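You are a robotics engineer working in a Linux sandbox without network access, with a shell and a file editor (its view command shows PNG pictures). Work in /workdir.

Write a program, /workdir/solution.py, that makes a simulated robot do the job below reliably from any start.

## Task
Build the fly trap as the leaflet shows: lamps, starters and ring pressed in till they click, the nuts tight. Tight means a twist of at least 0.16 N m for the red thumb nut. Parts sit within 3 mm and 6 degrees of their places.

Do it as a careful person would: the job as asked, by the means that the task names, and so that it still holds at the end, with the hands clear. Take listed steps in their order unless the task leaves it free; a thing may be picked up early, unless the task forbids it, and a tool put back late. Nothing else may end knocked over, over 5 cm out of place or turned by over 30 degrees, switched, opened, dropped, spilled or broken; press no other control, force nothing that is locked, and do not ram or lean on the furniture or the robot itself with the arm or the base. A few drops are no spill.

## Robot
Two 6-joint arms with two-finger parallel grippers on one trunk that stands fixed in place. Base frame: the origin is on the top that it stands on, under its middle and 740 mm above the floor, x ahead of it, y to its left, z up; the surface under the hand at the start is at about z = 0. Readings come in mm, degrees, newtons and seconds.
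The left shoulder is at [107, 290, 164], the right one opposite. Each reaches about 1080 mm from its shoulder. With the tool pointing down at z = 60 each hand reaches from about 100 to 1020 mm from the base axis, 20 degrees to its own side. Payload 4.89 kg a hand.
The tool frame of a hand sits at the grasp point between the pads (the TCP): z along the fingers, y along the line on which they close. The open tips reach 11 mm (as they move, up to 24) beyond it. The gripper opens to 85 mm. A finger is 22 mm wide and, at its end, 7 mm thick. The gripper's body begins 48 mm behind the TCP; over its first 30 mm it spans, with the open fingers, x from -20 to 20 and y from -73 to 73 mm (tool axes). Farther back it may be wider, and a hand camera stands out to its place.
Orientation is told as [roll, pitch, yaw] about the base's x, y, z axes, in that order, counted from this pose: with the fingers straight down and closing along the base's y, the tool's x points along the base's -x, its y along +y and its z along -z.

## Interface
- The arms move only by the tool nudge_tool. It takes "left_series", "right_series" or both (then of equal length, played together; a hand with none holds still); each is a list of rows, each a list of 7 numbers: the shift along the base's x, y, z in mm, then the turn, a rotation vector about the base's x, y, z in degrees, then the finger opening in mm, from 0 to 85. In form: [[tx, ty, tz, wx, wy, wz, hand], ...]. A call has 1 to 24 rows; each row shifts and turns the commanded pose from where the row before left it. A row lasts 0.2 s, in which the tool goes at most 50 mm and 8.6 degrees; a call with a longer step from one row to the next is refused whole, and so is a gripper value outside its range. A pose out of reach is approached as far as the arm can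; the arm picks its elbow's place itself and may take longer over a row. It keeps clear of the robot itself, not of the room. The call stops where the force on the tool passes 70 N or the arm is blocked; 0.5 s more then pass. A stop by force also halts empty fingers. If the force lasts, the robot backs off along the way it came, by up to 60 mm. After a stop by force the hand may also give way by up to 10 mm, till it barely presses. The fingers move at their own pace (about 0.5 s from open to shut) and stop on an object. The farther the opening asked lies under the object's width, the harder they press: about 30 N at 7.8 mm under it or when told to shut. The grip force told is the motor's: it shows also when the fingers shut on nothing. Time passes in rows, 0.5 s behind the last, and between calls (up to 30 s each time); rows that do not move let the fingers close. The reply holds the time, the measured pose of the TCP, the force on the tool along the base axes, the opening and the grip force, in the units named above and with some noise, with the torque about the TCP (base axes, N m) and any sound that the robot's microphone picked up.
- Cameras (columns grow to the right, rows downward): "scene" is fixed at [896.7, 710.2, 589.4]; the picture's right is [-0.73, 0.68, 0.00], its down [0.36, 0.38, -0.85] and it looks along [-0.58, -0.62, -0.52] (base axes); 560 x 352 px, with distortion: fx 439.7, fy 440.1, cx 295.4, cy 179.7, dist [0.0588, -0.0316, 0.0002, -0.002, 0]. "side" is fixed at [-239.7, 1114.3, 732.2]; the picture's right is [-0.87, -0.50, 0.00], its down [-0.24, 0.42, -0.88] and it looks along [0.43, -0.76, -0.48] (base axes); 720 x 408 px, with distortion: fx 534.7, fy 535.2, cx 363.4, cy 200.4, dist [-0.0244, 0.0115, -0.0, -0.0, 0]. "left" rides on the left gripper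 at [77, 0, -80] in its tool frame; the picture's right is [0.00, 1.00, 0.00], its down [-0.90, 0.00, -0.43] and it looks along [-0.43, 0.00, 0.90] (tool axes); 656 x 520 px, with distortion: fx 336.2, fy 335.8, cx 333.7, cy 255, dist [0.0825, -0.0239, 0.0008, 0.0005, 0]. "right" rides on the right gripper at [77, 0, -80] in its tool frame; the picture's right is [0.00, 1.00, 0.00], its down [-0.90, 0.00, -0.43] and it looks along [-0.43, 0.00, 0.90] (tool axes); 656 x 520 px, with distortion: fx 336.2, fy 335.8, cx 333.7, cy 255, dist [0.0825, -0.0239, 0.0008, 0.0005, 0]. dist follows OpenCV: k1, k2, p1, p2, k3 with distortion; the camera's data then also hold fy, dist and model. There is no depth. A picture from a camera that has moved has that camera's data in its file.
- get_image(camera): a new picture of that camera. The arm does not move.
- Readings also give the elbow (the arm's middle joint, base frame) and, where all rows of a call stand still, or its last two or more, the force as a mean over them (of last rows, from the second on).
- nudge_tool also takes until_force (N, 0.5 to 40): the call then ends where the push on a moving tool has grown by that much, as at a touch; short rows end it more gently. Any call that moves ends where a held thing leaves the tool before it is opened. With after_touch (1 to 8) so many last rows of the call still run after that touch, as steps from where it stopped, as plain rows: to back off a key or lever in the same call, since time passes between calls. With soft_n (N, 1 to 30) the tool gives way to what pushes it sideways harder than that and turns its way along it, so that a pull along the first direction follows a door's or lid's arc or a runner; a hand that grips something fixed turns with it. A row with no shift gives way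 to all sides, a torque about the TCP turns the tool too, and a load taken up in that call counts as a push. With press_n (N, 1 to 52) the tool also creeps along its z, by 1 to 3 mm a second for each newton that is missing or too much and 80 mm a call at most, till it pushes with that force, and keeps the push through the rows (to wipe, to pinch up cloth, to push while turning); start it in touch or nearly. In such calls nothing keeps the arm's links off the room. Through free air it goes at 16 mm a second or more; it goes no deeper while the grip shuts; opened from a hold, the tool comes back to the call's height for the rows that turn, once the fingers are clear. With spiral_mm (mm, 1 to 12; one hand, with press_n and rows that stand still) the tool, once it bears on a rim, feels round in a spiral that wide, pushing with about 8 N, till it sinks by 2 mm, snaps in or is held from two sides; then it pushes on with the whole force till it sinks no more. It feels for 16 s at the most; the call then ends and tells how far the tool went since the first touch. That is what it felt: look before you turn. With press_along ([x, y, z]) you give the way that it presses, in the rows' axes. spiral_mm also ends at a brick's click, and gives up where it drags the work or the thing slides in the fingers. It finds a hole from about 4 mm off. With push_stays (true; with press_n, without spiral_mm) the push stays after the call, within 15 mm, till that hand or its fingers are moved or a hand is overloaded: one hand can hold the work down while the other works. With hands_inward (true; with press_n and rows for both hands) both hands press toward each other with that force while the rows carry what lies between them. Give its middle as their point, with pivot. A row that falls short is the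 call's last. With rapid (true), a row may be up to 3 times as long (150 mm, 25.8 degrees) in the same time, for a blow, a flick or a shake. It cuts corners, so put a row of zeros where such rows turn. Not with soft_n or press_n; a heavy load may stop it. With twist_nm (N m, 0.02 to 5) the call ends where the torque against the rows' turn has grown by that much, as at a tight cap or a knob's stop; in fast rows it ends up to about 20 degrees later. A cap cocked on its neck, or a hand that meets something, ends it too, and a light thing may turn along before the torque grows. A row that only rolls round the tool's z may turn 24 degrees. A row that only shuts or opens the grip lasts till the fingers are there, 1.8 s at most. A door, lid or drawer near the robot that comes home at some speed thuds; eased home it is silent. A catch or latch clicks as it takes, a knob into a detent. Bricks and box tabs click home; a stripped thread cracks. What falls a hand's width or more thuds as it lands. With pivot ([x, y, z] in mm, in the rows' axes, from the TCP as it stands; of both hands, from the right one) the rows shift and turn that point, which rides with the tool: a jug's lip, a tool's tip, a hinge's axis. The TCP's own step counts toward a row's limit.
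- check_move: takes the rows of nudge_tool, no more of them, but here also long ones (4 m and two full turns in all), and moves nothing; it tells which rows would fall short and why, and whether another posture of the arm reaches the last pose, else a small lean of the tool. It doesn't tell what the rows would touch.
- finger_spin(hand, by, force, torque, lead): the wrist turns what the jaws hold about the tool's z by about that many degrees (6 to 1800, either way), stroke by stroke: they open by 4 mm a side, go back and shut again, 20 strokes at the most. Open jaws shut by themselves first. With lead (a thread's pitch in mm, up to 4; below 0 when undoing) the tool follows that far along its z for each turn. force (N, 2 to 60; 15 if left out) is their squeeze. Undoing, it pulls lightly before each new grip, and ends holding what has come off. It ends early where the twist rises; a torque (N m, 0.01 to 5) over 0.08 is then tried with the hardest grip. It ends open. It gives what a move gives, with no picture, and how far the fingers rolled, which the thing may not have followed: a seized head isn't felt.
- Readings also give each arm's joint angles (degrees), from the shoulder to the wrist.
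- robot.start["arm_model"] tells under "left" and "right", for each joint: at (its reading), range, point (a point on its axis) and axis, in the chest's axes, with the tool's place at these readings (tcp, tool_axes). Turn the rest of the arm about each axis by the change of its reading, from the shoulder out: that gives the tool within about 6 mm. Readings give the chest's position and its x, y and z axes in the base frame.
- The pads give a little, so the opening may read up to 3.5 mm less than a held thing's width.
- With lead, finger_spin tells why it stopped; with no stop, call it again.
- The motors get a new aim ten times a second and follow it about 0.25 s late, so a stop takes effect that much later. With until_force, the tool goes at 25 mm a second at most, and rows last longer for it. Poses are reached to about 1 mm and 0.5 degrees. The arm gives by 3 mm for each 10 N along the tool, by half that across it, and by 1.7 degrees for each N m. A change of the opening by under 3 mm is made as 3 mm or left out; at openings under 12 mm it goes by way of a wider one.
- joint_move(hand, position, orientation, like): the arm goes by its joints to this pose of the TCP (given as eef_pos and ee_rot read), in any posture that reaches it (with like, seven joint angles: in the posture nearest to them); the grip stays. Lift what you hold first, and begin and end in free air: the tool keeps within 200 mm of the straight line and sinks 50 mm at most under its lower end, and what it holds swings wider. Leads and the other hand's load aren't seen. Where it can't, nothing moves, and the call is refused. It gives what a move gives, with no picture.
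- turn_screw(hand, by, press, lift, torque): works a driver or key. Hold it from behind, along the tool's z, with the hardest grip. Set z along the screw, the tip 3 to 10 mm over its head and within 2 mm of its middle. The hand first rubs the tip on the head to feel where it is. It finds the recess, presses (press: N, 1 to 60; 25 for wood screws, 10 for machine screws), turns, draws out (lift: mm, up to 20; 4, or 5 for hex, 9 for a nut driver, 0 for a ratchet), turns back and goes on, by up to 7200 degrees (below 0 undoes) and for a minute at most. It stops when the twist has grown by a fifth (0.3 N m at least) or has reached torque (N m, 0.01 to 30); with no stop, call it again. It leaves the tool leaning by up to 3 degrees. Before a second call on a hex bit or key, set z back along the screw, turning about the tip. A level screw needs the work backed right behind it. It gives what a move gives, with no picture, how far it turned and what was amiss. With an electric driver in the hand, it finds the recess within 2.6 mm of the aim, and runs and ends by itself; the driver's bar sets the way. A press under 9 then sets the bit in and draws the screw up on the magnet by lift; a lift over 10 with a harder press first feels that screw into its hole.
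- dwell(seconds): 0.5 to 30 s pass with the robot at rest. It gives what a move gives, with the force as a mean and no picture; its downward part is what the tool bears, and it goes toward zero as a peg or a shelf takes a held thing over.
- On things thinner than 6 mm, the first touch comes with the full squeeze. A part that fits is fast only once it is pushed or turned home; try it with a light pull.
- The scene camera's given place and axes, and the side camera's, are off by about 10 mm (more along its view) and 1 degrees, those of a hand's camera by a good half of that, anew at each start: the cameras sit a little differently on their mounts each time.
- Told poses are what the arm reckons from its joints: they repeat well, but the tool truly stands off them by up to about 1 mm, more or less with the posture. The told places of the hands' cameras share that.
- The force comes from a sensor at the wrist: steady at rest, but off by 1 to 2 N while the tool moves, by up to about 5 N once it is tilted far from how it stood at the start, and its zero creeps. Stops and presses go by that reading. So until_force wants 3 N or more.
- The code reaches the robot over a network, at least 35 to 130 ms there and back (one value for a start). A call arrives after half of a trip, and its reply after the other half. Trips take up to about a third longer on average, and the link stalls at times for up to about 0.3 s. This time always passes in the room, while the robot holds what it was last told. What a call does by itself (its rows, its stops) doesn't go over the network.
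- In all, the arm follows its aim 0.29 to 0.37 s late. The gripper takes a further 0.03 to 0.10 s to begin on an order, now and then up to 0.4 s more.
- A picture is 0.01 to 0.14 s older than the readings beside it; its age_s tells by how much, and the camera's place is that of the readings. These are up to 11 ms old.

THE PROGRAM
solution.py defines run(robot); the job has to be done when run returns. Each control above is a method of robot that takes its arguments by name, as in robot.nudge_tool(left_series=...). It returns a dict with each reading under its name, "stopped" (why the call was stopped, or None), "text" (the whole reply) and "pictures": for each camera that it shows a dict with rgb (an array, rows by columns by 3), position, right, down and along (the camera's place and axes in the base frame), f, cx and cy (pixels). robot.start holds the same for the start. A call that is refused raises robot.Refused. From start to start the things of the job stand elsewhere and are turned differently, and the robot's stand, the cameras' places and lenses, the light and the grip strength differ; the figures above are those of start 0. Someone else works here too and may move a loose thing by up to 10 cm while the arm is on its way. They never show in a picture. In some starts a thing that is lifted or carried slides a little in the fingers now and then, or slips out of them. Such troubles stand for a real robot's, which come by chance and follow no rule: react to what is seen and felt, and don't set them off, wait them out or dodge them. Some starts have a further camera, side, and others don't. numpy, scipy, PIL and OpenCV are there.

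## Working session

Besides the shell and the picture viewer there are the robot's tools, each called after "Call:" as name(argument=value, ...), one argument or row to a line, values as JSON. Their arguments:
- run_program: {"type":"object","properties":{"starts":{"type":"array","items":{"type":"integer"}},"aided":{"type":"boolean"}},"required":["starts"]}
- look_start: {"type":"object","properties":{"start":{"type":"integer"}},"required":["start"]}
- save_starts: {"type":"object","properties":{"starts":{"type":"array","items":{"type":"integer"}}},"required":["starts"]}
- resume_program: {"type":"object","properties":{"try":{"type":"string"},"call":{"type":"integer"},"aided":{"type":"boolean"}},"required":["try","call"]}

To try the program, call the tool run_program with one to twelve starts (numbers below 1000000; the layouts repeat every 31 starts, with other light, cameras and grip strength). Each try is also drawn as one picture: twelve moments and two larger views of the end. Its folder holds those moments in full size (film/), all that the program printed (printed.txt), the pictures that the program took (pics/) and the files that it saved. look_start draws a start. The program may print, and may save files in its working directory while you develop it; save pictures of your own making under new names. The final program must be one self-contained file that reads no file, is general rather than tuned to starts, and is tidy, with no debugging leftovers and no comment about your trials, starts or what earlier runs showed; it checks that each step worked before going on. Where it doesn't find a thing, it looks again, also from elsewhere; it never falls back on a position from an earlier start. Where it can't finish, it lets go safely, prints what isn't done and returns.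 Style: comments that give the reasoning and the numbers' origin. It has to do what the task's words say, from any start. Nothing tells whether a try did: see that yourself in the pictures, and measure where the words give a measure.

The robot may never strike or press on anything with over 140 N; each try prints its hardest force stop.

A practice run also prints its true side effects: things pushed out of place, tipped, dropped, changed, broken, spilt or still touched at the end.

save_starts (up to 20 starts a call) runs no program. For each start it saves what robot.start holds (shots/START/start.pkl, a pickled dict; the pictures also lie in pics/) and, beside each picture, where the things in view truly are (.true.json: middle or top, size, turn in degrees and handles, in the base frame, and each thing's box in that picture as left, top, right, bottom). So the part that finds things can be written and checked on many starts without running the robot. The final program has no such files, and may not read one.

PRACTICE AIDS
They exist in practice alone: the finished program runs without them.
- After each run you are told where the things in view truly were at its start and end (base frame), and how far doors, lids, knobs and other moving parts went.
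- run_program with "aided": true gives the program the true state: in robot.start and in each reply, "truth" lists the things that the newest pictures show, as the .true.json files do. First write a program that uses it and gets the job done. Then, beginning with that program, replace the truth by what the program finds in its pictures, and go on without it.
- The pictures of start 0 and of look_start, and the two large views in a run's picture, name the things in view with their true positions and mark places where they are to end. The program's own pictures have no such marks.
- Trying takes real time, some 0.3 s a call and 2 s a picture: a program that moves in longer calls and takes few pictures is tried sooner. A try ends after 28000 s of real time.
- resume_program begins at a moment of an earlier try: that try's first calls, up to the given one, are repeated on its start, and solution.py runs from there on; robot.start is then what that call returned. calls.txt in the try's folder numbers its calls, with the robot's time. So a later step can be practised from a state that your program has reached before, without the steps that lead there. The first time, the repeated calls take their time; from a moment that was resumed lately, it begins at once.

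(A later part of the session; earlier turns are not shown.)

```bash
cd /workdir && wc -l src/*.py && cat src/a_geometry.py src/b_edges.py
```

```text
   137 src/a_geometry.py
   290 src/b_edges.py
   132 src/c_shapes.py
   116 src/d_body.py
   178 src/e_arms.py
   235 src/f_paths.py
   157 src/g_finding.py
   157 src/h_survey.py
   129 src/i_holds.py
   218 src/j_picking.py
    78 src/k_watching.py
   210 src/l_seating.py
   176 src/m_clearing.py
   169 src/n_job.py
  2382 total
import copy
import itertools
import math

import cv2
import numpy as np
from scipy.ndimage import maximum_filter
from scipy.optimize import least_squares
from scipy.spatial.transform import Rotation

# ----------------------------------------------------------------------------
# Poses (4 x 4 matrices, mm and degrees) and boxes
# ----------------------------------------------------------------------------
X, Y, Z = np.eye(3)
inv = np.linalg.inv
norm = np.linalg.norm


def frame(position=(0, 0, 0), axes=None):
    pose = np.eye(4)
    pose[:3, 3] = position
    if axes is not None:
        pose[:3, :3] = axes
    return pose


def shift(x=0.0, y=0.0, z=0.0):
    return frame((x, y, z))


def turn(x=0.0, y=0.0, z=0.0):
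    """Pose turned by this rotation vector."""
    return frame(axes=cv2.Rodrigues(np.radians([x, y, z], dtype=float))[0])


def displaced(values):
    """Pose from three shifts and a rotation vector."""
    return shift(*values[:3]) @ turn(*values[3:6])


def apply(pose, points):
    return np.asarray(points, float) @ pose[:3, :3].T + pose[:3, 3]


def unit(vectors):
    return vectors / np.maximum(norm(vectors, axis=-1, keepdims=True), 1e-9)


def rotation_between(start, end):
    """Rotation vector, in the outer frame, that turns one pose into another."""
    return Rotation.from_matrix(end[:3, :3] @ start[:3, :3].T).as_rotvec(degrees=True)


def heading(vector):
    return math.degrees(math.atan2(vector[1], vector[0]))


def angle_between(a, b):
    return math.degrees(math.acos(np.clip(unit(a) @ unit(b), -1, 1)))


def wrap(angle, period=360.0):
    return (angle + period / 2) % period - period / 2


CORNERS = np.array(list(itertools.product((-1, 1), repeat=3)), float)


class Boxes:
    """Oriented boxes, for both collision and line-of-sight tests."""

    def __init__(self, middles=(), halves=(), axes=None):
        self.middles = np.reshape(middles, (-1, 3)).astype(float)
        self.halves = np.reshape(halves, (-1, 3)).astype(float)
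        self.axes = np.tile(np.eye(3), (len(self), 1, 1)) if axes is None else axes

    @staticmethod
    def spanning(*spans):
        """From (x0, x1, y0, y1, z0, z1) rows."""
        spans = np.reshape(spans, (-1, 3, 2)).astype(float)
        return Boxes(spans.mean(2), abs(spans[..., 1] - spans[..., 0]) / 2)

    def __len__(self):
        return len(self.middles)

    def __add__(self, other):
        return Boxes(np.vstack([self.middles, other.middles]), np.vstack([self.halves, other.halves]),
                     np.vstack([self.axes, other.axes]))

    def __getitem__(self, which):
        return Boxes(self.middles[which], self.halves[which], self.axes[which].reshape(-1, 3, 3))

    def at(self, pose):
        return Boxes(apply(pose, self.middles), self.halves, pose[:3, :3] @ self.axes)

    def grown(self, margin):
        return Boxes(self.middles, np.maximum(self.halves + margin, 0.05), self.axes)

    def corners(self):
        local = CORNERS[None] * self.halves[:, None]
        return (local @ self.axes.transpose(0, 2, 1) + self.middles[:, None]).reshape(-1, 3)

    def local(self, points):
        return (points[None] - self.middles[:, None]) @ self.axes

    def hide(self, eye, points, beyond=1.0):
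        """[box, point]: the box cuts the line of sight (slab test), up to `beyond` times its length."""
        start = self.local(eye[None])
        way = self.local(points) - start
        way = np.where(abs(way) < 1e-9, 1e-9, way)
        one, two = (-self.halves[:, None] - start) / way, (self.halves[:, None] - start) / way
        enter, leave = np.minimum(one, two).max(2), np.maximum(one, two).min(2)
        return (enter < leave) & (enter < beyond) & (leave > 0)

    def gap_to_balls(self, balls):
        """Least distance to balls given as (x, y, z, radius) rows."""
        if not len(self) or not len(balls):
            return math.inf
        outside = abs(self.local(balls[:, :3])) - self.halves[:, None]
        return (norm(np.maximum(outside, 0), axis=2) + np.minimum(outside.max(2), 0) - balls[:, 3]).min()

    def gap(self, other, care=40.0):
        """Least gap to other boxes along the 15 separating axes; at most `care`."""
        if not len(self) or not len(other):
            return care
        i, j = np.nonzero(norm(np.maximum(abs(other.local(self.middles)) - other.halves[:, None], 0), axis=2).T
                          < norm(self.halves, axis=1)[:, None] + care)
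        if not len(i):
            return care
        a, b = self.axes[i].transpose(0, 2, 1), other.axes[j].transpose(0, 2, 1)
        crossed = np.cross(a[:, :, None], b[:, None]).reshape(-1, 9, 3)
        crossed = np.where(norm(crossed, axis=2, keepdims=True) > 1e-3, unit(crossed), a[:, :1])
        tried = np.concatenate([a, b, crossed], axis=1)
        apart = abs(tried @ (self.middles[i] - other.middles[j])[..., None])
        apart -= abs(tried @ self.axes[i]) @ self.halves[i][..., None]
        apart -= abs(tried @ other.axes[j]) @ other.halves[j][..., None]
        return min(care, apart.max(1).min())
# ----------------------------------------------------------------------------
# Shapes and their edges in a picture
# ----------------------------------------------------------------------------
# A tint weighs R, G, B (the table reads 1, 1, 1) so that the inside of an edge scores higher than the
# outside. A fourth entry of 1 accepts an edge of either sense, where the background can be anything.
DARK = (-0.33, -0.34, -0.33, 0)
BRIGHT = (0.33, 0.34, 0.33, 0)
GREY = (0.33, 0.34, 0.33, 1)
GREEN = (-1.0, 1.3, -0.3, 0)
RED = (0.7, -0.7, 0.0, 0)
ORANGE = (0.7, -0.2, -0.5, 0)
YELLOW = (-0.3, 0.8, -0.5, 0)
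BLUE = (-0.8, -0.2, 1.0, 0)


def along_polygon(corners, step):
    """Points about `step` apart on a closed polygon, with the way that it runs there."""
    ways = np.roll(corners, -1, 0) - corners
    lengths = norm(ways, axis=1)
    ends = np.cumsum(lengths)
    count = max(8, int(ends[-1] / step))
    at = (np.arange(count) + 0.5) * ends[-1] / count
    side = np.searchsorted(ends, at)
    tangents = unit(ways[side])
    return corners[side] + tangents * (at - ends[side] + lengths[side])[:, None], tangents


class Hull:
    """The outline of a convex piece. `own` lists the shape's boxes that the piece itself fills."""

    def __init__(self, points, tint, own=()):
        self.points, self.tint, self.own = np.asarray(points, float), tint, own

    def edges(self, eye, step):
        middle = self.points.mean(0)
        ahead = unit(middle - eye)
        right = unit(np.cross(ahead, np.eye(3)[abs(ahead).argmin()]))
        seen = (self.points - eye) @ np.array([right, np.cross(ahead, right), ahead]).T
        if seen[:, 2].min() < 5:
            return np.zeros((3, 0, 3))
        rim = cv2.convexHull((seen[:, :2] / seen[:, 2:] * 1000).astype(np.float32), returnPoints=False).ravel()
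        points, tangents = along_polygon(self.points[rim], step)
        # Stretches that run almost along the line of sight shrink to a dot in the picture.
        normals = np.cross(tangents, unit(points - eye))
        keep = norm(normals, axis=1) > 0.35
        normals = unit(normals) * np.sign(((points - middle) * normals).sum(1))[:, None]
        return points[keep], tangents[keep], normals[keep]


class Tube:
    """Both outlines of a round bar or ring, given points on its middle line."""

    def __init__(self, line, radius, tint, own=()):
        self.line, self.radius, self.tint, self.own = np.asarray(line, float), radius, tint, own

    def edges(self, eye, step):
        tangents = unit(np.gradient(self.line, axis=0))
        normals = np.cross(tangents, unit(self.line - eye))
        keep = norm(normals, axis=1) > 0.2
        keep[np.arange(len(keep)) % max(1, round(step / norm(self.line[1] - self.line[0]))) > 0] = False
        line, tangents, normals = self.line[keep], tangents[keep], unit(normals[keep])
        normals = np.vstack([normals, -normals])
        return np.vstack([line, line]) + normals * self.radius, np.vstack([tangents, tangents]), normals


class Mark:
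    """A closed, flat outline on a face: a hole's rim or a print. It runs anticlockwise as seen from outside."""

    def __init__(self, corners, tint, own=()):
        self.corners, self.tint, self.own = np.asarray(corners, float), tint, own
        self.facing = unit(np.cross(self.corners, np.roll(self.corners, -1, 0)).sum(0))

    def edges(self, eye, step):
        points, tangents = along_polygon(self.corners, step)
        keep = unit(eye - points) @ self.facing > 0.2
        return points[keep], tangents[keep], np.cross(tangents, self.facing)[keep]


def circle(radius, z, x=0.0, y=0.0, count=24):
    angles = np.arange(count) * 2 * math.pi / count
    return np.c_[x + radius * np.cos(angles), y + radius * np.sin(angles), np.full(count, z)]


def rectangle(half_x, half_y, z, x=0.0, y=0.0, radius=0.0):
    arcs = circle(radius, z, count=12)[[[0, 1, 2, 3], [3, 4, 5, 6], [6, 7, 8, 9], [9, 10, 11, 0]]]
    signs = np.array([[1, 1, 0], [-1, 1, 0], [-1, -1, 0], [1, -1, 0]])
    points = arcs + (signs * [half_x - radius, half_y - radius, 0] + [x, y, 0])[:, None]
    return points.reshape(-1, 3) if radius else points[:, 0]


def block(half_x, half_y, z0, z1, radius=0.0, x=0.0, y=0.0):
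    """Corner points of a box whose edges are rounded by `radius`."""
    levels = [(z0, 1.0), (z0 + 0.3 * radius, 0.3), (z0 + radius, 0.0),
              (z1 - radius, 0.0), (z1 - 0.3 * radius, 0.3), (z1, 1.0)] if radius else [(z0, 0), (z1, 0)]
    return np.vstack([rectangle(half_x - k * radius, half_y - k * radius, z, x, y, radius * (1 - k))
                      for z, k in levels])


def lathe(*profile, x=0.0, y=0.0):
    """Points of a round body from (radius, z) pairs."""
    return np.vstack([circle(radius, z, x, y) for radius, z in profile])


def upright(z0, z1, x=0.0, y=0.0):
    return np.linspace((x, y, z0), (x, y, z1), int(z1 - z0) + 1)


class Shape:
    """What a thing looks like (pieces) and the room that it takes (boxes)."""

    def __init__(self, pieces, boxes):
        self.pieces, self.boxes = pieces, boxes

    def edges(self, eye, step):
        """Points, tangents, outward normals and tints of the edges that the shape itself leaves in view."""
        found = []
        for piece in self.pieces:
            points, tangents, normals = piece.edges(eye, step)
            others = self.boxes[[k for k in range(len(self.boxes)) if k not in piece.own]]
            # An outline that has more of the shape right behind it doesn't show the tint's contrast.
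            behind = 1.0 if isinstance(piece, Mark) else 9.0
            keep = ~others.hide(eye, points + 0.7 * normals, behind).any(0)
            found.append(np.c_[points, tangents, normals, np.tile(piece.tint, (len(points), 1))][keep])
        found = np.vstack(found)
        return found[:, :3], found[:, 3:6], found[:, 6:9], found[:, 9:]


class Shot:
    """A hand camera's picture, with colours scaled so that the grey table reads about 1, 1, 1."""

    def __init__(self, picture, eye, tool, opening):
        self.eye, self.tool, self.opening = eye, tool, opening
        self.lens = np.array([[picture["f"], 0, picture["cx"]],
                              [0, picture.get("fy", picture["f"]), picture["cy"]], [0, 0, 1.0]])
        self.distortion = np.array(picture.get("dist", np.zeros(5)), float)
        rgb = picture["rgb"].astype(np.float32)
        self.height, self.width = rgb.shape[:2]
        pixels = np.mgrid[:self.width:4, :self.height:4].reshape(2, -1).T
        some, spots = rgb[pixels[:, 1], pixels[:, 0]], self.on_level(pixels, 0)
        greyish = (some.min(1) > 0.62 * some.max(1)) & (some.min(1) > 40)
        # The floor is grey too, so the room between the arms and ahead of them is preferred, where there is table.
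        on_table = greyish & (abs(spots[:, :2] - (350, 0)) < (400, 550)).all(1)
        white = next((np.median(some[these], 0) for these in (on_table, greyish) if these.sum() > 400), 90)
        self.rgb = cv2.GaussianBlur(rgb / np.float32(white), (0, 0), 0.6)

    def pixels(self, seen):
        """Pixels of points given in the camera's frame (OpenCV's lens model)."""
        depth = np.maximum(seen[..., 2], 1e-3)
        # Beyond a slope of 1.5 a point is far outside the picture, where the polynomial folds back.
        x, y = np.clip(seen[..., 0] / depth, -1.5, 1.5), np.clip(seen[..., 1] / depth, -1.5, 1.5)
        k1, k2, p1, p2, k3 = self.distortion
        r2 = np.minimum(x * x + y * y, 2.0)
        radial = 1 + r2 * (k1 + r2 * (k2 + r2 * k3))
        u = x * radial + 2 * p1 * x * y + p2 * (r2 + 2 * x * x)
        v = y * radial + p1 * (r2 + 2 * y * y) + 2 * p2 * x * y
        return np.stack([u * self.lens[0, 0] + self.lens[0, 2], v * self.lens[1, 1] + self.lens[1, 2]], -1)

    def project(self, points):
        return self.pixels(apply(inv(self.eye), points))

    def rays(self, pixels):
        flat = cv2.undistortPoints(np.reshape(pixels, (-1, 1, 2)).astype(float), self.lens, self.distortion)
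        return np.c_[flat.reshape(-1, 2), np.ones(len(flat))] @ self.eye[:3, :3].T

    def on_level(self, pixels, z):
        rays = self.rays(pixels)
        return self.eye[:3, 3] + rays * (z - self.eye[2, 3]) / np.minimum(rays[:, 2:], -1e-3)

    def inside(self, pixels, border):
        return ((pixels > border) & (pixels < np.array([self.width, self.height]) - 1 - border)).all(-1)

    def colours(self, pixels):
        pixels = pixels.astype(np.float32)
        return cv2.remap(self.rgb, pixels[..., 0], pixels[..., 1], cv2.INTER_CUBIC, borderMode=cv2.BORDER_REPLICATE)


class Trace:
    """A shape's edge points in one shot, each with the edge strength found along its normal."""
    STEP = 0.5    # px between samples along a normal

    def __init__(self, shot, shape, place, blinds, values, reach):
        self.shot, self.place = shot, place
        seen_from = place(values)
        eye = inv(seen_from)[:3, 3]
        spacing = 3.0 * max(norm(shape.boxes.middles.mean(0) - eye), 80.0) / shot.lens[0, 0]
        points, tangents, normals, tints = shape.edges(eye, spacing)
        seen = apply(seen_from, points)
        pixels = shot.pixels(seen)
        keep = shot.inside(pixels, 4) & (seen[:, 2] > 20) & ~blinds.hide(np.zeros(3), seen).any(0)
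        self.points, self.start, tints = points[keep], pixels[keep], tints[keep]
        along = unit(self.pixels(values, tangents[keep] * 0.1) - self.start)
        outward = self.pixels(values, normals[keep] * 0.1) - self.start
        self.normals = unit(outward - along * (outward * along).sum(1, keepdims=True))
        self.offsets = np.arange(-reach, reach + 0.01, self.STEP)
        self.strength = np.zeros((len(self.points), len(self.offsets)))
        if len(self.points):
            wider = np.arange(-reach - 1, reach + 1.01, self.STEP)
            spots = self.start[:, None] + self.normals[:, None] * wider[:, None]
            colours = sum(shot.colours(spots + k * along[:, None]) for k in (-1, 0, 1)) / 3
            # In the shade the same edge has less contrast, so it counts up to twice.
            level = (colours * tints[:, None, :3]).sum(2) / np.clip(colours.max(2).max(1, keepdims=True), 0.5, 1)
            fall = level[:, :-4] + level[:, 1:-3] - level[:, 3:-1] - level[:, 4:]
            self.strength = np.where(tints[:, 3:] > 0, abs(fall), fall) / 2

    def pixels(self, values, offsets=0.0):
        return self.shot.pixels(apply(self.place(values), self.points + offsets))

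    def moved(self, values):
        """How far each point has moved along its normal since the trace was taken."""
        return ((self.pixels(values) - self.start) * self.normals).sum(1)

    def edges(self, spread):
        """Offset of the likeliest edge for each point, to a fraction of a pixel, and a weight of 0 to 1."""
        s = self.strength
        peaks = np.zeros(s.shape, bool)
        peaks[:, 1:-1] = (s[:, 1:-1] >= s[:, :-2]) & (s[:, 1:-1] > s[:, 2:])
        merit = np.where(peaks, clearness(s) * np.exp(-0.5 * (self.offsets / spread) ** 2), 0)
        best, rows = np.clip(merit.argmax(1), 1, s.shape[1] - 2), np.arange(len(s))
        before, top, after = s[rows, best - 1], s[rows, best], s[rows, best + 1]
        fraction = np.clip(0.5 * (before - after) / np.minimum(before - 2 * top + after, -1e-6), -0.5, 0.5)
        return self.offsets[best] + fraction * self.STEP, np.where(merit.max(1) > 0, clearness(top), 0)


def clearness(strength):
    """0 for grain (under 0.03 of the table's brightness), rising toward 1 for a plain edge."""
    above = np.maximum(strength - 0.03, 0)
    return above / (above + 0.08)


class Fit:
    """Moves shapes until their edges lie on those in the pictures.

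    A job is (shot, shape, place, blinds): place(values) is the shape's pose in the camera's frame, and blinds
    are the boxes, in that frame, that may hide it. `sigma` says how far each value may stray from 0.
    `sweep` maps a few values to (range, step) for a first exhaustive search, which steps over false edges.
    Of the `count` edge points in view, a `share` ends on an edge; `evidence` adds those up, less the others.
    """
    EDGE_NOISE = 1.0    # px; neighbouring points share their errors, so this is well above one point's scatter

    def __init__(self, jobs, sigma, sweep=None, start=None):
        self.jobs, self.sigma = jobs, np.array(sigma, float)
        self.values = np.zeros(len(sigma)) if start is None else np.array(start, float)
        self.count, self.share, self.shares, self.evidence = 0, 0.0, [0.0] * len(jobs), 0.0
        if sweep:
            self.search(sweep)
        for reach in (4.0, 3.0, 2.0, 2.0):
            self.refine(reach)

    def trace(self, reach):
        return [Trace(*job, self.values, reach) for job in self.jobs]

    def slopes(self, traces):
        here = np.concatenate([t.moved(self.values) for t in traces])
        nudged = [np.concatenate([t.moved(self.values + step) for t in traces])
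                  for step in 0.01 * np.eye(len(self.values))]
        return here, (np.array(nudged) - here).T / 0.01

    def search(self, sweep):
        slopes = self.slopes(self.trace(1.0))[1][:, list(sweep)]
        if not len(slopes):
            return
        widest = norm(slopes * [span for span, _ in sweep.values()], axis=1)
        reach = float(min(40, math.ceil(np.percentile(widest, 90)) + 2))
        merit = clearness(np.vstack([t.strength for t in self.trace(reach)])).astype(np.float32)
        merit = cv2.GaussianBlur(merit, (7, 1), 1.2)
        grid = np.array(list(itertools.product(*[np.linspace(-span, span, 2 * round(span / step) + 1)
                                                 for span, step in sweep.values()])))
        some = np.arange(0, len(merit), 1 + len(merit) // 300)
        columns = np.rint((grid @ slopes[some].T + reach) / Trace.STEP).astype(int)
        scores = merit[some, np.clip(columns, 0, merit.shape[1] - 1)].mean(1)
        scores -= 0.01 * ((grid / [span for span, _ in sweep.values()]) ** 2).sum(1)
        self.values[list(sweep)] += grid[scores.argmax()]

    def refine(self, reach):
        traces = self.trace(reach)
        found = [t.edges(reach / 1.5) for t in traces]
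        targets, weights = (np.concatenate(column) for column in zip(*found))
        self.count = len(targets)
        if self.count < 5:
            return
        for _ in range(3):
            here, slopes = self.slopes(traces)
            trust = weights / (1 + ((targets - here) / (reach / 4)) ** 2) ** 2 / self.EDGE_NOISE ** 2
            stiffness = slopes.T @ (slopes * trust[:, None]) + np.diag(self.sigma ** -2.0)
            self.values += np.linalg.solve(stiffness, slopes.T @ (trust * (targets - here))
                                           - self.values / self.sigma ** 2)
        matched = [(abs(at - t.moved(self.values)) < 1.0) & (weight > 0.25) for t, (at, weight) in zip(traces, found)]
        self.shares = [m.mean() if len(m) else 0.0 for m in matched]
        self.share = np.concatenate(matched).mean()
        self.evidence = (weights * np.concatenate(matched) - 0.25).sum()
```

```bash
cd /workdir && cat src/c_shapes.py src/d_body.py src/e_arms.py
```

```text
# ----------------------------------------------------------------------------
# The kit. All sizes were measured on it with the calibrated hand cameras.
# Each part's frame has z up as it stands in the trap, and the origin under its middle.
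# The base's x points from the tray's opening to the card, its y along the long side.
# ----------------------------------------------------------------------------
DECK = 45.0
ROD_TOP = 170.0
RODS = [(x, y) for x in (53.0, -53.0) for y in (93.0, -93.0)]
SOCKET_X, LAMP_Y, STARTER_Y, SLOT_X = -8.0, 26.8, 66.0, 27.9
WOOD = (0.6, 0.0, -0.6, 0)


def base_shape():
    marks = [rectangle(8.8, 3.0, DECK, -34.0, (k - 3.5) * 11.73, 2.9) for k in range(8)]    # vents
    marks += [rectangle(7.05, 8.95, DECK, SOCKET_X, y) for y in (LAMP_Y, -LAMP_Y)]
    marks += [circle(11.5, DECK, SOCKET_X, y) for y in (STARTER_Y, -STARTER_Y)]
    marks += [rectangle(10.4, 10.4, DECK, x, y) for x, y in RODS]
    marks += [rectangle(1.5, 65.7, DECK, SLOT_X)]
    pieces = [Mark(mark, DARK, [0]) for mark in marks] + [Hull(block(70, 110, 27, DECK, 2), BRIGHT, [0])]
    pieces += [Hull(lathe((3, ROD_TOP - 14), (3, ROD_TOP), x=x, y=y), GREY, range(5)) for x, y in RODS]
    rods = [(x - 3, x + 3, y - 3, y + 3, DECK, ROD_TOP) for x, y in RODS]
    return Shape(pieces, Boxes.spanning((-70, 70, -110, 110, 0, DECK), *rods))


def tray_shape():
    box = np.vstack([rectangle(39.2, 43.8, 0.3, radius=4), rectangle(40, 45.1, 17, radius=4)])
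    return Shape([Hull(box, ORANGE, [0]), Hull(block(12.8, 6.7, 0.5, 19.7, 1.5, x=-52.8), ORANGE, [1])],
                 Boxes.spanning((-40, 40, -45, 45, 0, 17), (-66, -40, -7, 7, 0, 20)))


def lamp_shape():
    tubes = [Hull(lathe((6, 27.3), (6, 96), (4.2, 100.5), (2.1, 102), y=y), BLUE, [2]) for y in (7.4, -7.4)]
    return Shape([Hull(block(6.7, 8.6, 0, 9.5, 0.7), GREY, [0]), Hull(block(9.2, 18, 9.5, 27.3, 2.5), GREY, [1])]
                 + tubes, Boxes.spanning((-6.5, 6.5, -8.5, 8.5, 0, 9.5), (-9.5, 9.5, -18, 18, 9.5, 27.3),
                                         (-6, 6, -13.4, 13.4, 27.3, 102)))


def starter_shape():
    return Shape([Hull(lathe((9, 0), (10.55, 1.5), (10.55, 34.5), (9, 36)), GREEN, [0])],
                 Boxes.spanning((-10.5, 10.5, -10.5, 10.5, 0, 36)))


def ring_shape():
    angles = np.radians(np.arange(-50, 231, 4))
    line = np.c_[np.zeros(len(angles)), 13.9 * np.cos(angles), 33 + 13.9 * np.sin(angles)]
    return Shape([Hull(lathe((3.7, 0), (5, 2.5), (5, 13.8)), DARK, [0]),
                  Hull(lathe((8.8, 13.8), (8.8, 18.2)), DARK, [1]), Tube(line, 3.3, DARK, [2])],
                 Boxes.spanning((-5, 5, -5, 5, 0, 13.8), (-8, 8, -8, 8, 13.8, 18.2), (-3.3, 3.3, -16, 16, 19.5, 50)))


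def nut_shape():
    bore = (-1.0, 0.0, 0.0, 0)
    return Shape([Hull(lathe((7.5, 0), (11.8, 4), (11.8, 13.9), (10.7, 15)), RED, [0]), Mark(circle(3.3, 15), bore, [0]),
                  Mark(circle(3.3, 0)[::-1], bore, [0])], Boxes.spanning((-11, 11, -11, 11, 0, 15)))


def post_shape():
    side = np.array([[10, -9.5, 0], [10, -2.65, 0], [6, -2.65, 0], [6, 2.65, 0], [10, 2.65, 0], [10, 9.5, 0]])
    section = np.vstack([apply(turn(z=90 * k), side) for k in range(4)])
    ends = [Mark(section + 112 * Z, GREY, [0]), Mark(circle(3.4, 112), DARK, [0]),
            Mark(section[::-1], GREY, [0]), Mark(circle(3.4, 0)[::-1], DARK, [0])]
    return Shape(ends + [Hull(block(9.9, 9.9, 0, 112), GREY, [0])], Boxes.spanning((-10, 10, -10, 10, 0, 112)))


def panel_shape(thickness, width, height, tint):
    return Shape([Hull(block(thickness / 2, width / 2, 0, height), tint, [0])],
                 Boxes.spanning((-thickness / 2, thickness / 2, -width / 2, width / 2, 0, height)))


def roof_shape():
    pieces = [Hull(block(71.8, 111.8, 0, 4), GREY, [0]), Mark(circle(5.4, 24), DARK, [0, 1])]
    pieces += [Mark(circle(3.5, 4, x, y), DARK, [0]) for x, y in RODS]
    return Shape(pieces, Boxes.spanning((-72, 72, -112, 112, 0, 4), (-22, 22, -60, 60, 4, 24)))


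def board_shape(half_x, half_y, height):
    return Shape([Hull(block(half_x, half_y, 0, height, 2), WOOD, [0])],
                 Boxes.spanning((-half_x, half_x, -half_y, half_y, 0, height)))


def easel_shape():
    """The leaflet, 425 x 297 mm, leans back by 30 degrees; its stand fills the room behind.
    Only its lowest 40 mm are looked for, since the rest smears on a map of the table."""
    lean = shift(-11, 0, 5) @ turn(y=30)
    face = Boxes.spanning((-1, 8, -213, 213, -5, 40), (-1, 60, -213, 213, 40, 298)).at(lean)
    return Shape([Hull(apply(lean, block(0.5, 212.5, 0, 40)), BRIGHT, [0, 2])],
                 face + Boxes.spanning((55, 190, -213, 213, 0, 110)))


SHAPES = {
    "base": base_shape(), "tray": tray_shape(), "lamp": lamp_shape(), "starter": starter_shape(),
    "card": panel_shape(3, 130, 105, YELLOW), "post": post_shape(),
    "wide grille": panel_shape(4, 172, 106, DARK), "narrow grille": panel_shape(4, 92, 106, DARK),
    "roof": roof_shape(), "nut": nut_shape(), "ring": ring_shape(),
    "panel board": board_shape(67.5, 117.6, 22), "post board": board_shape(24.5, 124.4, 17),
    "block": board_shape(19.5, 19.5, 20), "easel": easel_shape(),
}
# The two racks: a board, and where the parts stand in it.
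RACKS = {
    "panel rack": [("panel board", shift()), ("card", shift(-18, 0, 6)), ("narrow grille", shift(-54, 61, 6)),
                   ("narrow grille", shift(-54, -61, 6)), ("wide grille", shift(18, 0, 6)),
                   ("wide grille", shift(54, 0, 6))],
    "post rack": [("post board", shift())] + [("post", shift(0, y, 16)) for y in (2, 38, 74, 110)],
}


def rack_shape(kind, tell_tales):
    """A full rack. The board looks the same turned half round; the tell-tale marks on its load don't."""
    board = SHAPES[RACKS[kind][0][0]]
    return Shape(board.pieces + tell_tales, sum((SHAPES[part].boxes.at(pose) for part, pose in RACKS[kind]), Boxes()))


SHAPES["panel rack"] = rack_shape("panel rack", [Hull(block(1.5, 65, 60, 111, x=-18), YELLOW, range(6))])
SHAPES["post rack"] = rack_shape("post rack", [Mark(rectangle(8, 9, 16, y=y), DARK, [0]) for y in (-35, -95)]
                                 + [Mark(circle(3.4, 128, y=y), DARK, range(5)) for y in (2, 38, 74, 110)])


class Thing:
    """A part or a piece of furniture."""

    def __init__(self, kind, pose, support=None):
        self.kind, self.shape, self.pose = kind, SHAPES[kind], pose
        self.support = support      # the rack that it stands in, or the base once it is built in
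        self.rested = pose          # where it last stood or lay
        self.tried = []             # the arms and holds that have been used on it

    def boxes(self):
        return self.shape.boxes.at(self.pose)

    def middle(self):
        corners = self.shape.boxes.corners()
        return apply(self.pose, (corners.min(0) + corners.max(0)) / 2)
# ----------------------------------------------------------------------------
# The robot's body. Link lengths and joint ranges come from robot.start["arm_model"],
# the gripper's outline from pictures of one hand taken by the other.
# ----------------------------------------------------------------------------
DOWN = np.diag([-1.0, 1.0, -1.0, 1.0])                      # the tool at roll, pitch, yaw 0
MOUNT = shift(77, 0, -80) @ turn(y=-25.5) @ turn(z=90)      # a hand camera's nominal pose in the tool frame
UPPER_ARM, FOREARM, SIDE_STEP, WRIST_LINK, WRIST_TO_TCP = 425.0, 392.0, 134.0, 100.0, 242.0
# A few degrees inside the true ranges. The elbow stops where the wrist comes near the upper arm,
# and the fifth joint stays 25 degrees from its singular ends.
JOINT_LOW = np.array([-165, -90, 10, -60, 25, -170.0])
JOINT_HIGH = np.array([165, 108, 156, 268, 155, 170.0])
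# The camera mast between the arms leans back by 13 degrees, and may bear a head.
MAST = (Boxes.spanning((-105, 48, -48, 48, 0, 125), (-200, -40, -70, 70, 760, 900))
        + Boxes.spanning((-22, 22, -22, 22, 0, 760)).at(shift(-5, 0, 110) @ turn(y=-13)))
TABLE_NEAR, TABLE_FAR, TABLE_WIDTH = -50.0, 750.0, 1300.0


def tip_reach(opening):
    """How far the fingertips stand beyond the TCP: they swing on 57.5 mm links, from 11 mm open to 24 mm shut."""
    return math.sqrt(57.5 ** 2 - (opening / 2 - 5.65) ** 2) - 33.1


def finger_boxes(opening):
    tip, inner = tip_reach(opening), opening / 2
    return Boxes.spanning(*[(-11, 11, s * inner, s * (inner + 13.5), tip - 38, tip) for s in (1, -1)])


def hand_boxes(opening):
    """The gripper behind its fingers: linkage, palm, body, and (last) the camera and the box opposite it."""
    tip, inner = tip_reach(opening), opening / 2
    linkage = [(-19, 19, s * inner, s * (inner + wide), tip - back, tip - front)
               for s in (1, -1) for wide, front, back in ((29, 38, 55), (42, 55, 72))]
    return Boxes.spanning(*linkage, (-20, 20, -73, 73, -100, -48), (-38, 38, -38, 38, -165, -95),
                          (-62, -20, -19, 19, -120, -74), (30, 106, -19, 19, -130, -74))


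def pads_shape(opening):
    """The two finger pads as the hand's own camera sees them; their front corners are cut off by 3 mm."""
    tip, inner = tip_reach(opening), opening / 2
    side = [(11, tip - 37.5), (11, tip - 3.5), (10, tip - 1), (7.5, tip)]
    pads = [Hull([(a * x, s * y, z) for x, z in side for a in (1, -1) for y in (inner, inner + 7)], GREY, [k])
            for k, s in enumerate((1, -1))]
    spans = [(-11, 11, s * inner, s * (inner + 7), tip - 38, tip) for s in (1, -1)]
    spans += [(-10, 10, s * (inner + 7), s * (inner + 14), tip - 38, tip - 3) for s in (1, -1)]
    return Shape(pads, Boxes.spanning(*spans) + hand_boxes(opening)[:4])


def balls_along(start, end, radius):
    count = 2 + int(norm(end - start) / (0.7 * radius))
    return np.c_[np.linspace(start, end, count), np.full(count, radius)]


class Posture:
    """An arm at given joint angles. `sign` is 1 for the left arm and -1 for its mirror image on the right."""

    def __init__(self, sign, joints):
        self.sign, self.joints = sign, np.array(joints, float)
        pan, shoulder, elbow, wrist, bend, roll = self.joints
        swing = turn(z=-sign * pan)
        ahead, inward = swing[:3, 0], -sign * swing[:3, 1]
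        pitched = swing @ turn(y=shoulder + elbow - wrist)
        self.tool = pitched @ turn(x=sign * (bend - 90)) @ turn(z=sign * roll) @ DOWN

        def leaning(angle):
            return math.sin(math.radians(angle)) * ahead + math.cos(math.radians(angle)) * Z

        root = np.array([60.0, 420.0 * sign, 164.0])
        knee = root + UPPER_ARM * leaning(shoulder)
        end = knee + FOREARM * leaning(shoulder + elbow)
        link, point = pitched[:3, 0], self.tool[:3, 2]
        centre = end + SIDE_STEP * inward + WRIST_LINK * link
        self.tool[:3, 3] = centre + WRIST_TO_TCP * point
        # Column, shoulder and upper arm; elbow and forearm; the three wrist housings.
        self.links = [(root - 150 * Z, root + 10 * Z, 66), (root + 40 * inward, root + 145 * inward, 62),
                      (root + 138 * inward, knee + 138 * inward, 52),
                      (knee + 145 * inward, knee + 10 * inward, 60), (knee + 7 * inward, end + 7 * inward, 42),
                      (end - 10 * inward, end + SIDE_STEP * inward, 43),
                      (end + SIDE_STEP * inward - 20 * link, centre, 43), (centre - 20 * point, centre + 90 * point, 43)]

    @staticmethod
    def reaching(sign, tool):
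        """The elbow-up posture with the tool at this pose, or None."""
        wrist = tool[:3, 3] - WRIST_TO_TCP * tool[:3, 2] - [60.0, 420.0 * sign, 164.0]
        radius = math.hypot(wrist[0], wrist[1])
        if radius < SIDE_STEP + 25:
            return None
        swing = heading(wrist) + sign * math.degrees(math.asin(SIDE_STEP / radius))
        rest = turn(z=-swing) @ tool @ DOWN
        pitch = math.atan2(rest[0, 2], rest[2, 2])
        bend = -math.degrees(math.asin(np.clip(rest[1, 2], -1, 1)))
        roll = math.degrees(math.atan2(rest[1, 0], rest[1, 1]))
        out = math.sqrt(radius ** 2 - SIDE_STEP ** 2) - WRIST_LINK * math.cos(pitch)
        up = wrist[2] + WRIST_LINK * math.sin(pitch)
        cosine = (out ** 2 + up ** 2 - UPPER_ARM ** 2 - FOREARM ** 2) / (2 * UPPER_ARM * FOREARM)
        if abs(cosine) >= 1:
            return None
        elbow = math.acos(cosine)
        shoulder = math.atan2(out, up) - math.atan2(FOREARM * math.sin(elbow), UPPER_ARM + FOREARM * cosine)
        joints = np.array([wrap(-sign * swing), *np.degrees([shoulder, elbow, shoulder + elbow - pitch]),
                           90 + sign * bend, sign * roll])
        return Posture(sign, joints) if ((joints > JOINT_LOW) & (joints < JOINT_HIGH)).all() else None

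    def balls(self, first=0, last=8):
        return np.vstack([balls_along(*link) for link in self.links[first:last]])

    def boxes(self):
        """The links as boxes, to tell what they hide from a camera."""
        starts, ends, radii = (np.array(column, float) for column in zip(*self.links))
        along = unit(ends - starts)
        across = unit(np.cross(along, [0.48, 0.6, 0.64]))
        return Boxes((starts + ends) / 2, np.c_[radii, radii, norm(ends - starts, axis=1) / 2 + radii],
                     np.stack([across, np.cross(along, across), along], axis=2))


def ball_gap(one, two):
    return (norm(one[:, None, :3] - two[None, :, :3], axis=2) - one[:, None, 3] - two[None, :, 3]).min()
# ----------------------------------------------------------------------------
# Moving one arm
# ----------------------------------------------------------------------------
FAST = 46.0             # mm a row, just under the 50 that a row may go
DEGREES_PER_MM = 0.175  # a row of 46 mm may turn by 8 degrees, just under the limit of 8.6
MOST_ROWS = 24
SLIP = 24.0             # mm that a part can slide down the pads and still be held


class Trouble(Exception):
    """A step did not go as meant. Whoever catches it looks again and tries anew."""


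class NoWay(Trouble):
    """An arm can't get to where it should be; nothing was touched."""


class Gone(Trouble):
    """A thing is not where it was thought to be: it was moved, or it slipped out of the fingers."""

    def __init__(self, thing, why):
        super().__init__(f"the {thing.kind} {why}")
        self.thing = thing


class Lost(Exception):
    """Trying again won't help."""


def step_between(start, end):
    """Shift and rotation vector from one pose to another, as a row wants them."""
    return np.r_[end[:3, 3] - start[:3, 3], rotation_between(start, end)]


def stepped(pose, step):
    return frame(pose[:3, 3] + step[:3], turn(*step[3:])[:3, :3] @ pose[:3, :3])


def effort(start, end):
    """Length of a move in mm, where a turn counts as the shift that takes as long."""
    step = step_between(start, end)
    return max(norm(step[:3]), norm(step[3:]) / DEGREES_PER_MM)


def straight(start, end, spacing):
    step = step_between(start, end)
    return [stepped(start, part * step) for part in np.linspace(0, 1, 2 + int(effort(start, end) / spacing))]


def resampled(poses, pace):
    """Poses at most `pace` apart along a path. Long rows start and end gently, or the lagging arm cuts corners."""
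    ends = np.r_[0, np.cumsum([effort(a, b) + 1e-6 for a, b in zip(poses, poses[1:])])]
    for count in itertools.count(math.ceil(ends[-1] / pace)):
        rank = np.minimum(np.arange(count), np.arange(count)[::-1])
        shares = np.minimum(1, (rank + 0.7) / 1.7) if pace > 10 else np.ones(count)
        if shares.sum() * pace >= ends[-1]:
            break
    places = np.interp(np.cumsum(shares) / shares.sum() * ends[-1], ends, np.arange(len(poses)))
    before = np.minimum(places.astype(int), len(poses) - 2)
    return [stepped(poses[k], (place - k) * step_between(poses[k], poses[k + 1])) for k, place in zip(before, places)]


class Arm:
    """One arm with its gripper and camera. `tool` is its measured pose, and `aim` the pose that rows start from."""

    def __init__(self, robot, name, sign):
        self.robot, self.name, self.sign = robot, name, sign
        self.other = None
        self.camera_fix = np.zeros(6)       # how the camera truly sits on its mount
        self.held = self.hold = None        # the thing in the fingers, and how it was taken
        self.grip = None                    # its pose in the tool frame
        self.sounds = ""
        self.read(robot.start)
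        self.aim, self.asked = self.tool, self.opening

    def read(self, reply):
        def told(what):
            return np.array(reply[f"{self.name}_{what}"], float)

        self.tool = frame(told("eef_pos"), Rotation.from_euler("xyz", told("ee_rot"), degrees=True).as_matrix()) @ DOWN
        self.opening = float(np.clip(told("opening"), 0, 85))
        self.force = told("mean force" if f"{self.name}_mean force" in reply else "ft_force")
        self.torque = told("wrist_torque")
        self.posture = Posture(self.sign, np.delete(told("joint angles"), 2))    # the third reading is a dummy
        if self.held:
            self.held.pose = self.tool @ self.grip

    def call(self, control, **arguments):
        try:
            reply = getattr(self.robot, control)(**arguments)
        except self.robot.Refused as refusal:
            raise Trouble(f"{control} was refused: {refusal}") from refusal
        self.read(reply)
        self.other.read(reply)
        self.sounds += reply["text"]
        return reply

    def nudge(self, steps, **options):
        """Plays these steps; returns why the call was stopped, or None."""
        rows = [[float(value) for value in (*step, self.asked)] for step in steps]
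        stopped = self.call("nudge_tool", **{f"{self.name}_series": rows}, **options)["stopped"]
        for step in steps:
            self.aim = stepped(self.aim, step)
        # The joints stick, and scatter the tool by half a millimetre about its aim. Making up for all of that
        # in the next move would double the scatter, so only a part of it is believed.
        lost = stopped or effort(self.aim, self.tool) > 5
        self.aim = stepped(self.aim, (1.0 if lost else 0.3) * step_between(self.aim, self.tool))
        if self.held and (self.opening < 0.3 * self.hold.width or "left the tool" in (stopped or "")):
            thing, self.held = self.held, None
            raise Gone(thing, "slipped out of the fingers")
        return stopped

    def follow(self, legs, pace=FAST, **options):
        """Runs along paths of poses, with a short rest between them; returns why it was stopped, or None."""
        steps = []
        for leg in legs:
            poses = [leg[0]] + resampled(leg, pace)
            steps += [np.zeros(6)] * bool(steps) + [step_between(a, b) for a, b in zip(poses, poses[1:])]
        for part in np.array_split(steps, math.ceil(len(steps) / MOST_ROWS)):
            stopped = self.nudge(part, **options)
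            if stopped:
                return stopped
        return None

    def glide(self, goal, pace=20.0):
        """Goes straight through free air."""
        stopped = self.follow([[self.aim, goal]], pace)
        if stopped or effort(self.tool, goal) > 10:
            raise Trouble(f"the {self.name} arm did not arrive ({stopped or 'out of reach'})")

    def objection(self, poses):
        """Why the robot would fall short on its way through these poses, or "" if it wouldn't."""
        if not self.held and abs(self.opening - self.asked) > 5:    # it reckons with the fingers as they stand
            self.open_to(self.asked)
        poses = [self.aim] + poses
        rows = [[float(value) for value in (*step_between(a, b), self.asked)] for a, b in zip(poses, poses[1:])]
        try:
            text = self.robot.check_move(**{f"{self.name}_series": rows})["text"]
        except self.robot.Refused as refusal:
            return str(refusal)
        return text if "fall short" in text else ""

    def feel(self, goal, force, pace):
        """Goes straight until the push has grown by `force`; tells whether it did."""
        return bool(self.follow([[self.aim, goal]], pace, until_force=force))

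    def open_to(self, opening):
        self.asked = float(np.clip(opening, 0, 85))
        self.nudge([np.zeros(6)])

    def body(self, opening=None):
        """The hand and what it holds, in the tool frame."""
        opening = self.opening if opening is None else opening
        boxes = finger_boxes(opening) + hand_boxes(opening)
        return boxes + self.held.shape.boxes.at(self.grip) if self.held else boxes

    def travelling_body(self):
        """Empty fingers go to the opening asked within a move's first rows. A load may slide down unnoticed."""
        if self.held:
            return self.body() + self.held.shape.boxes.at(shift(z=SLIP - 8) @ self.grip)
        return self.body(self.asked)

    def look(self):
        self.nudge(np.zeros((2, 6)))    # after a move the arm creeps on for most of a second
        picture = self.robot.get_image(camera=self.name)["pictures"][self.name]
        # The camera's told axes are steadier than the tool's angles, which come rounded to 0.1 degree.
        axes = Rotation.from_matrix(np.column_stack([picture[key] for key in ("right", "down", "along")]))
        tool = frame(self.tool[:3, 3], axes.as_matrix() @ MOUNT[:3, :3].T)
        shot = Shot(picture, tool @ MOUNT @ displaced(self.camera_fix), tool, self.opening)
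        shot.arm = self
        # What the robot itself hides; the camera's own box is the hand's last.
        shot.robot = (self.posture.boxes()[:5] + self.other.posture.boxes()
                      + (finger_boxes(self.opening) + hand_boxes(self.opening)[:-1]).at(tool)
                      + (finger_boxes(self.other.opening) + hand_boxes(self.other.opening)).at(self.other.tool))
        return shot

    def tool_for_eye(self, eye):
        return eye @ inv(MOUNT @ displaced(self.camera_fix))
```

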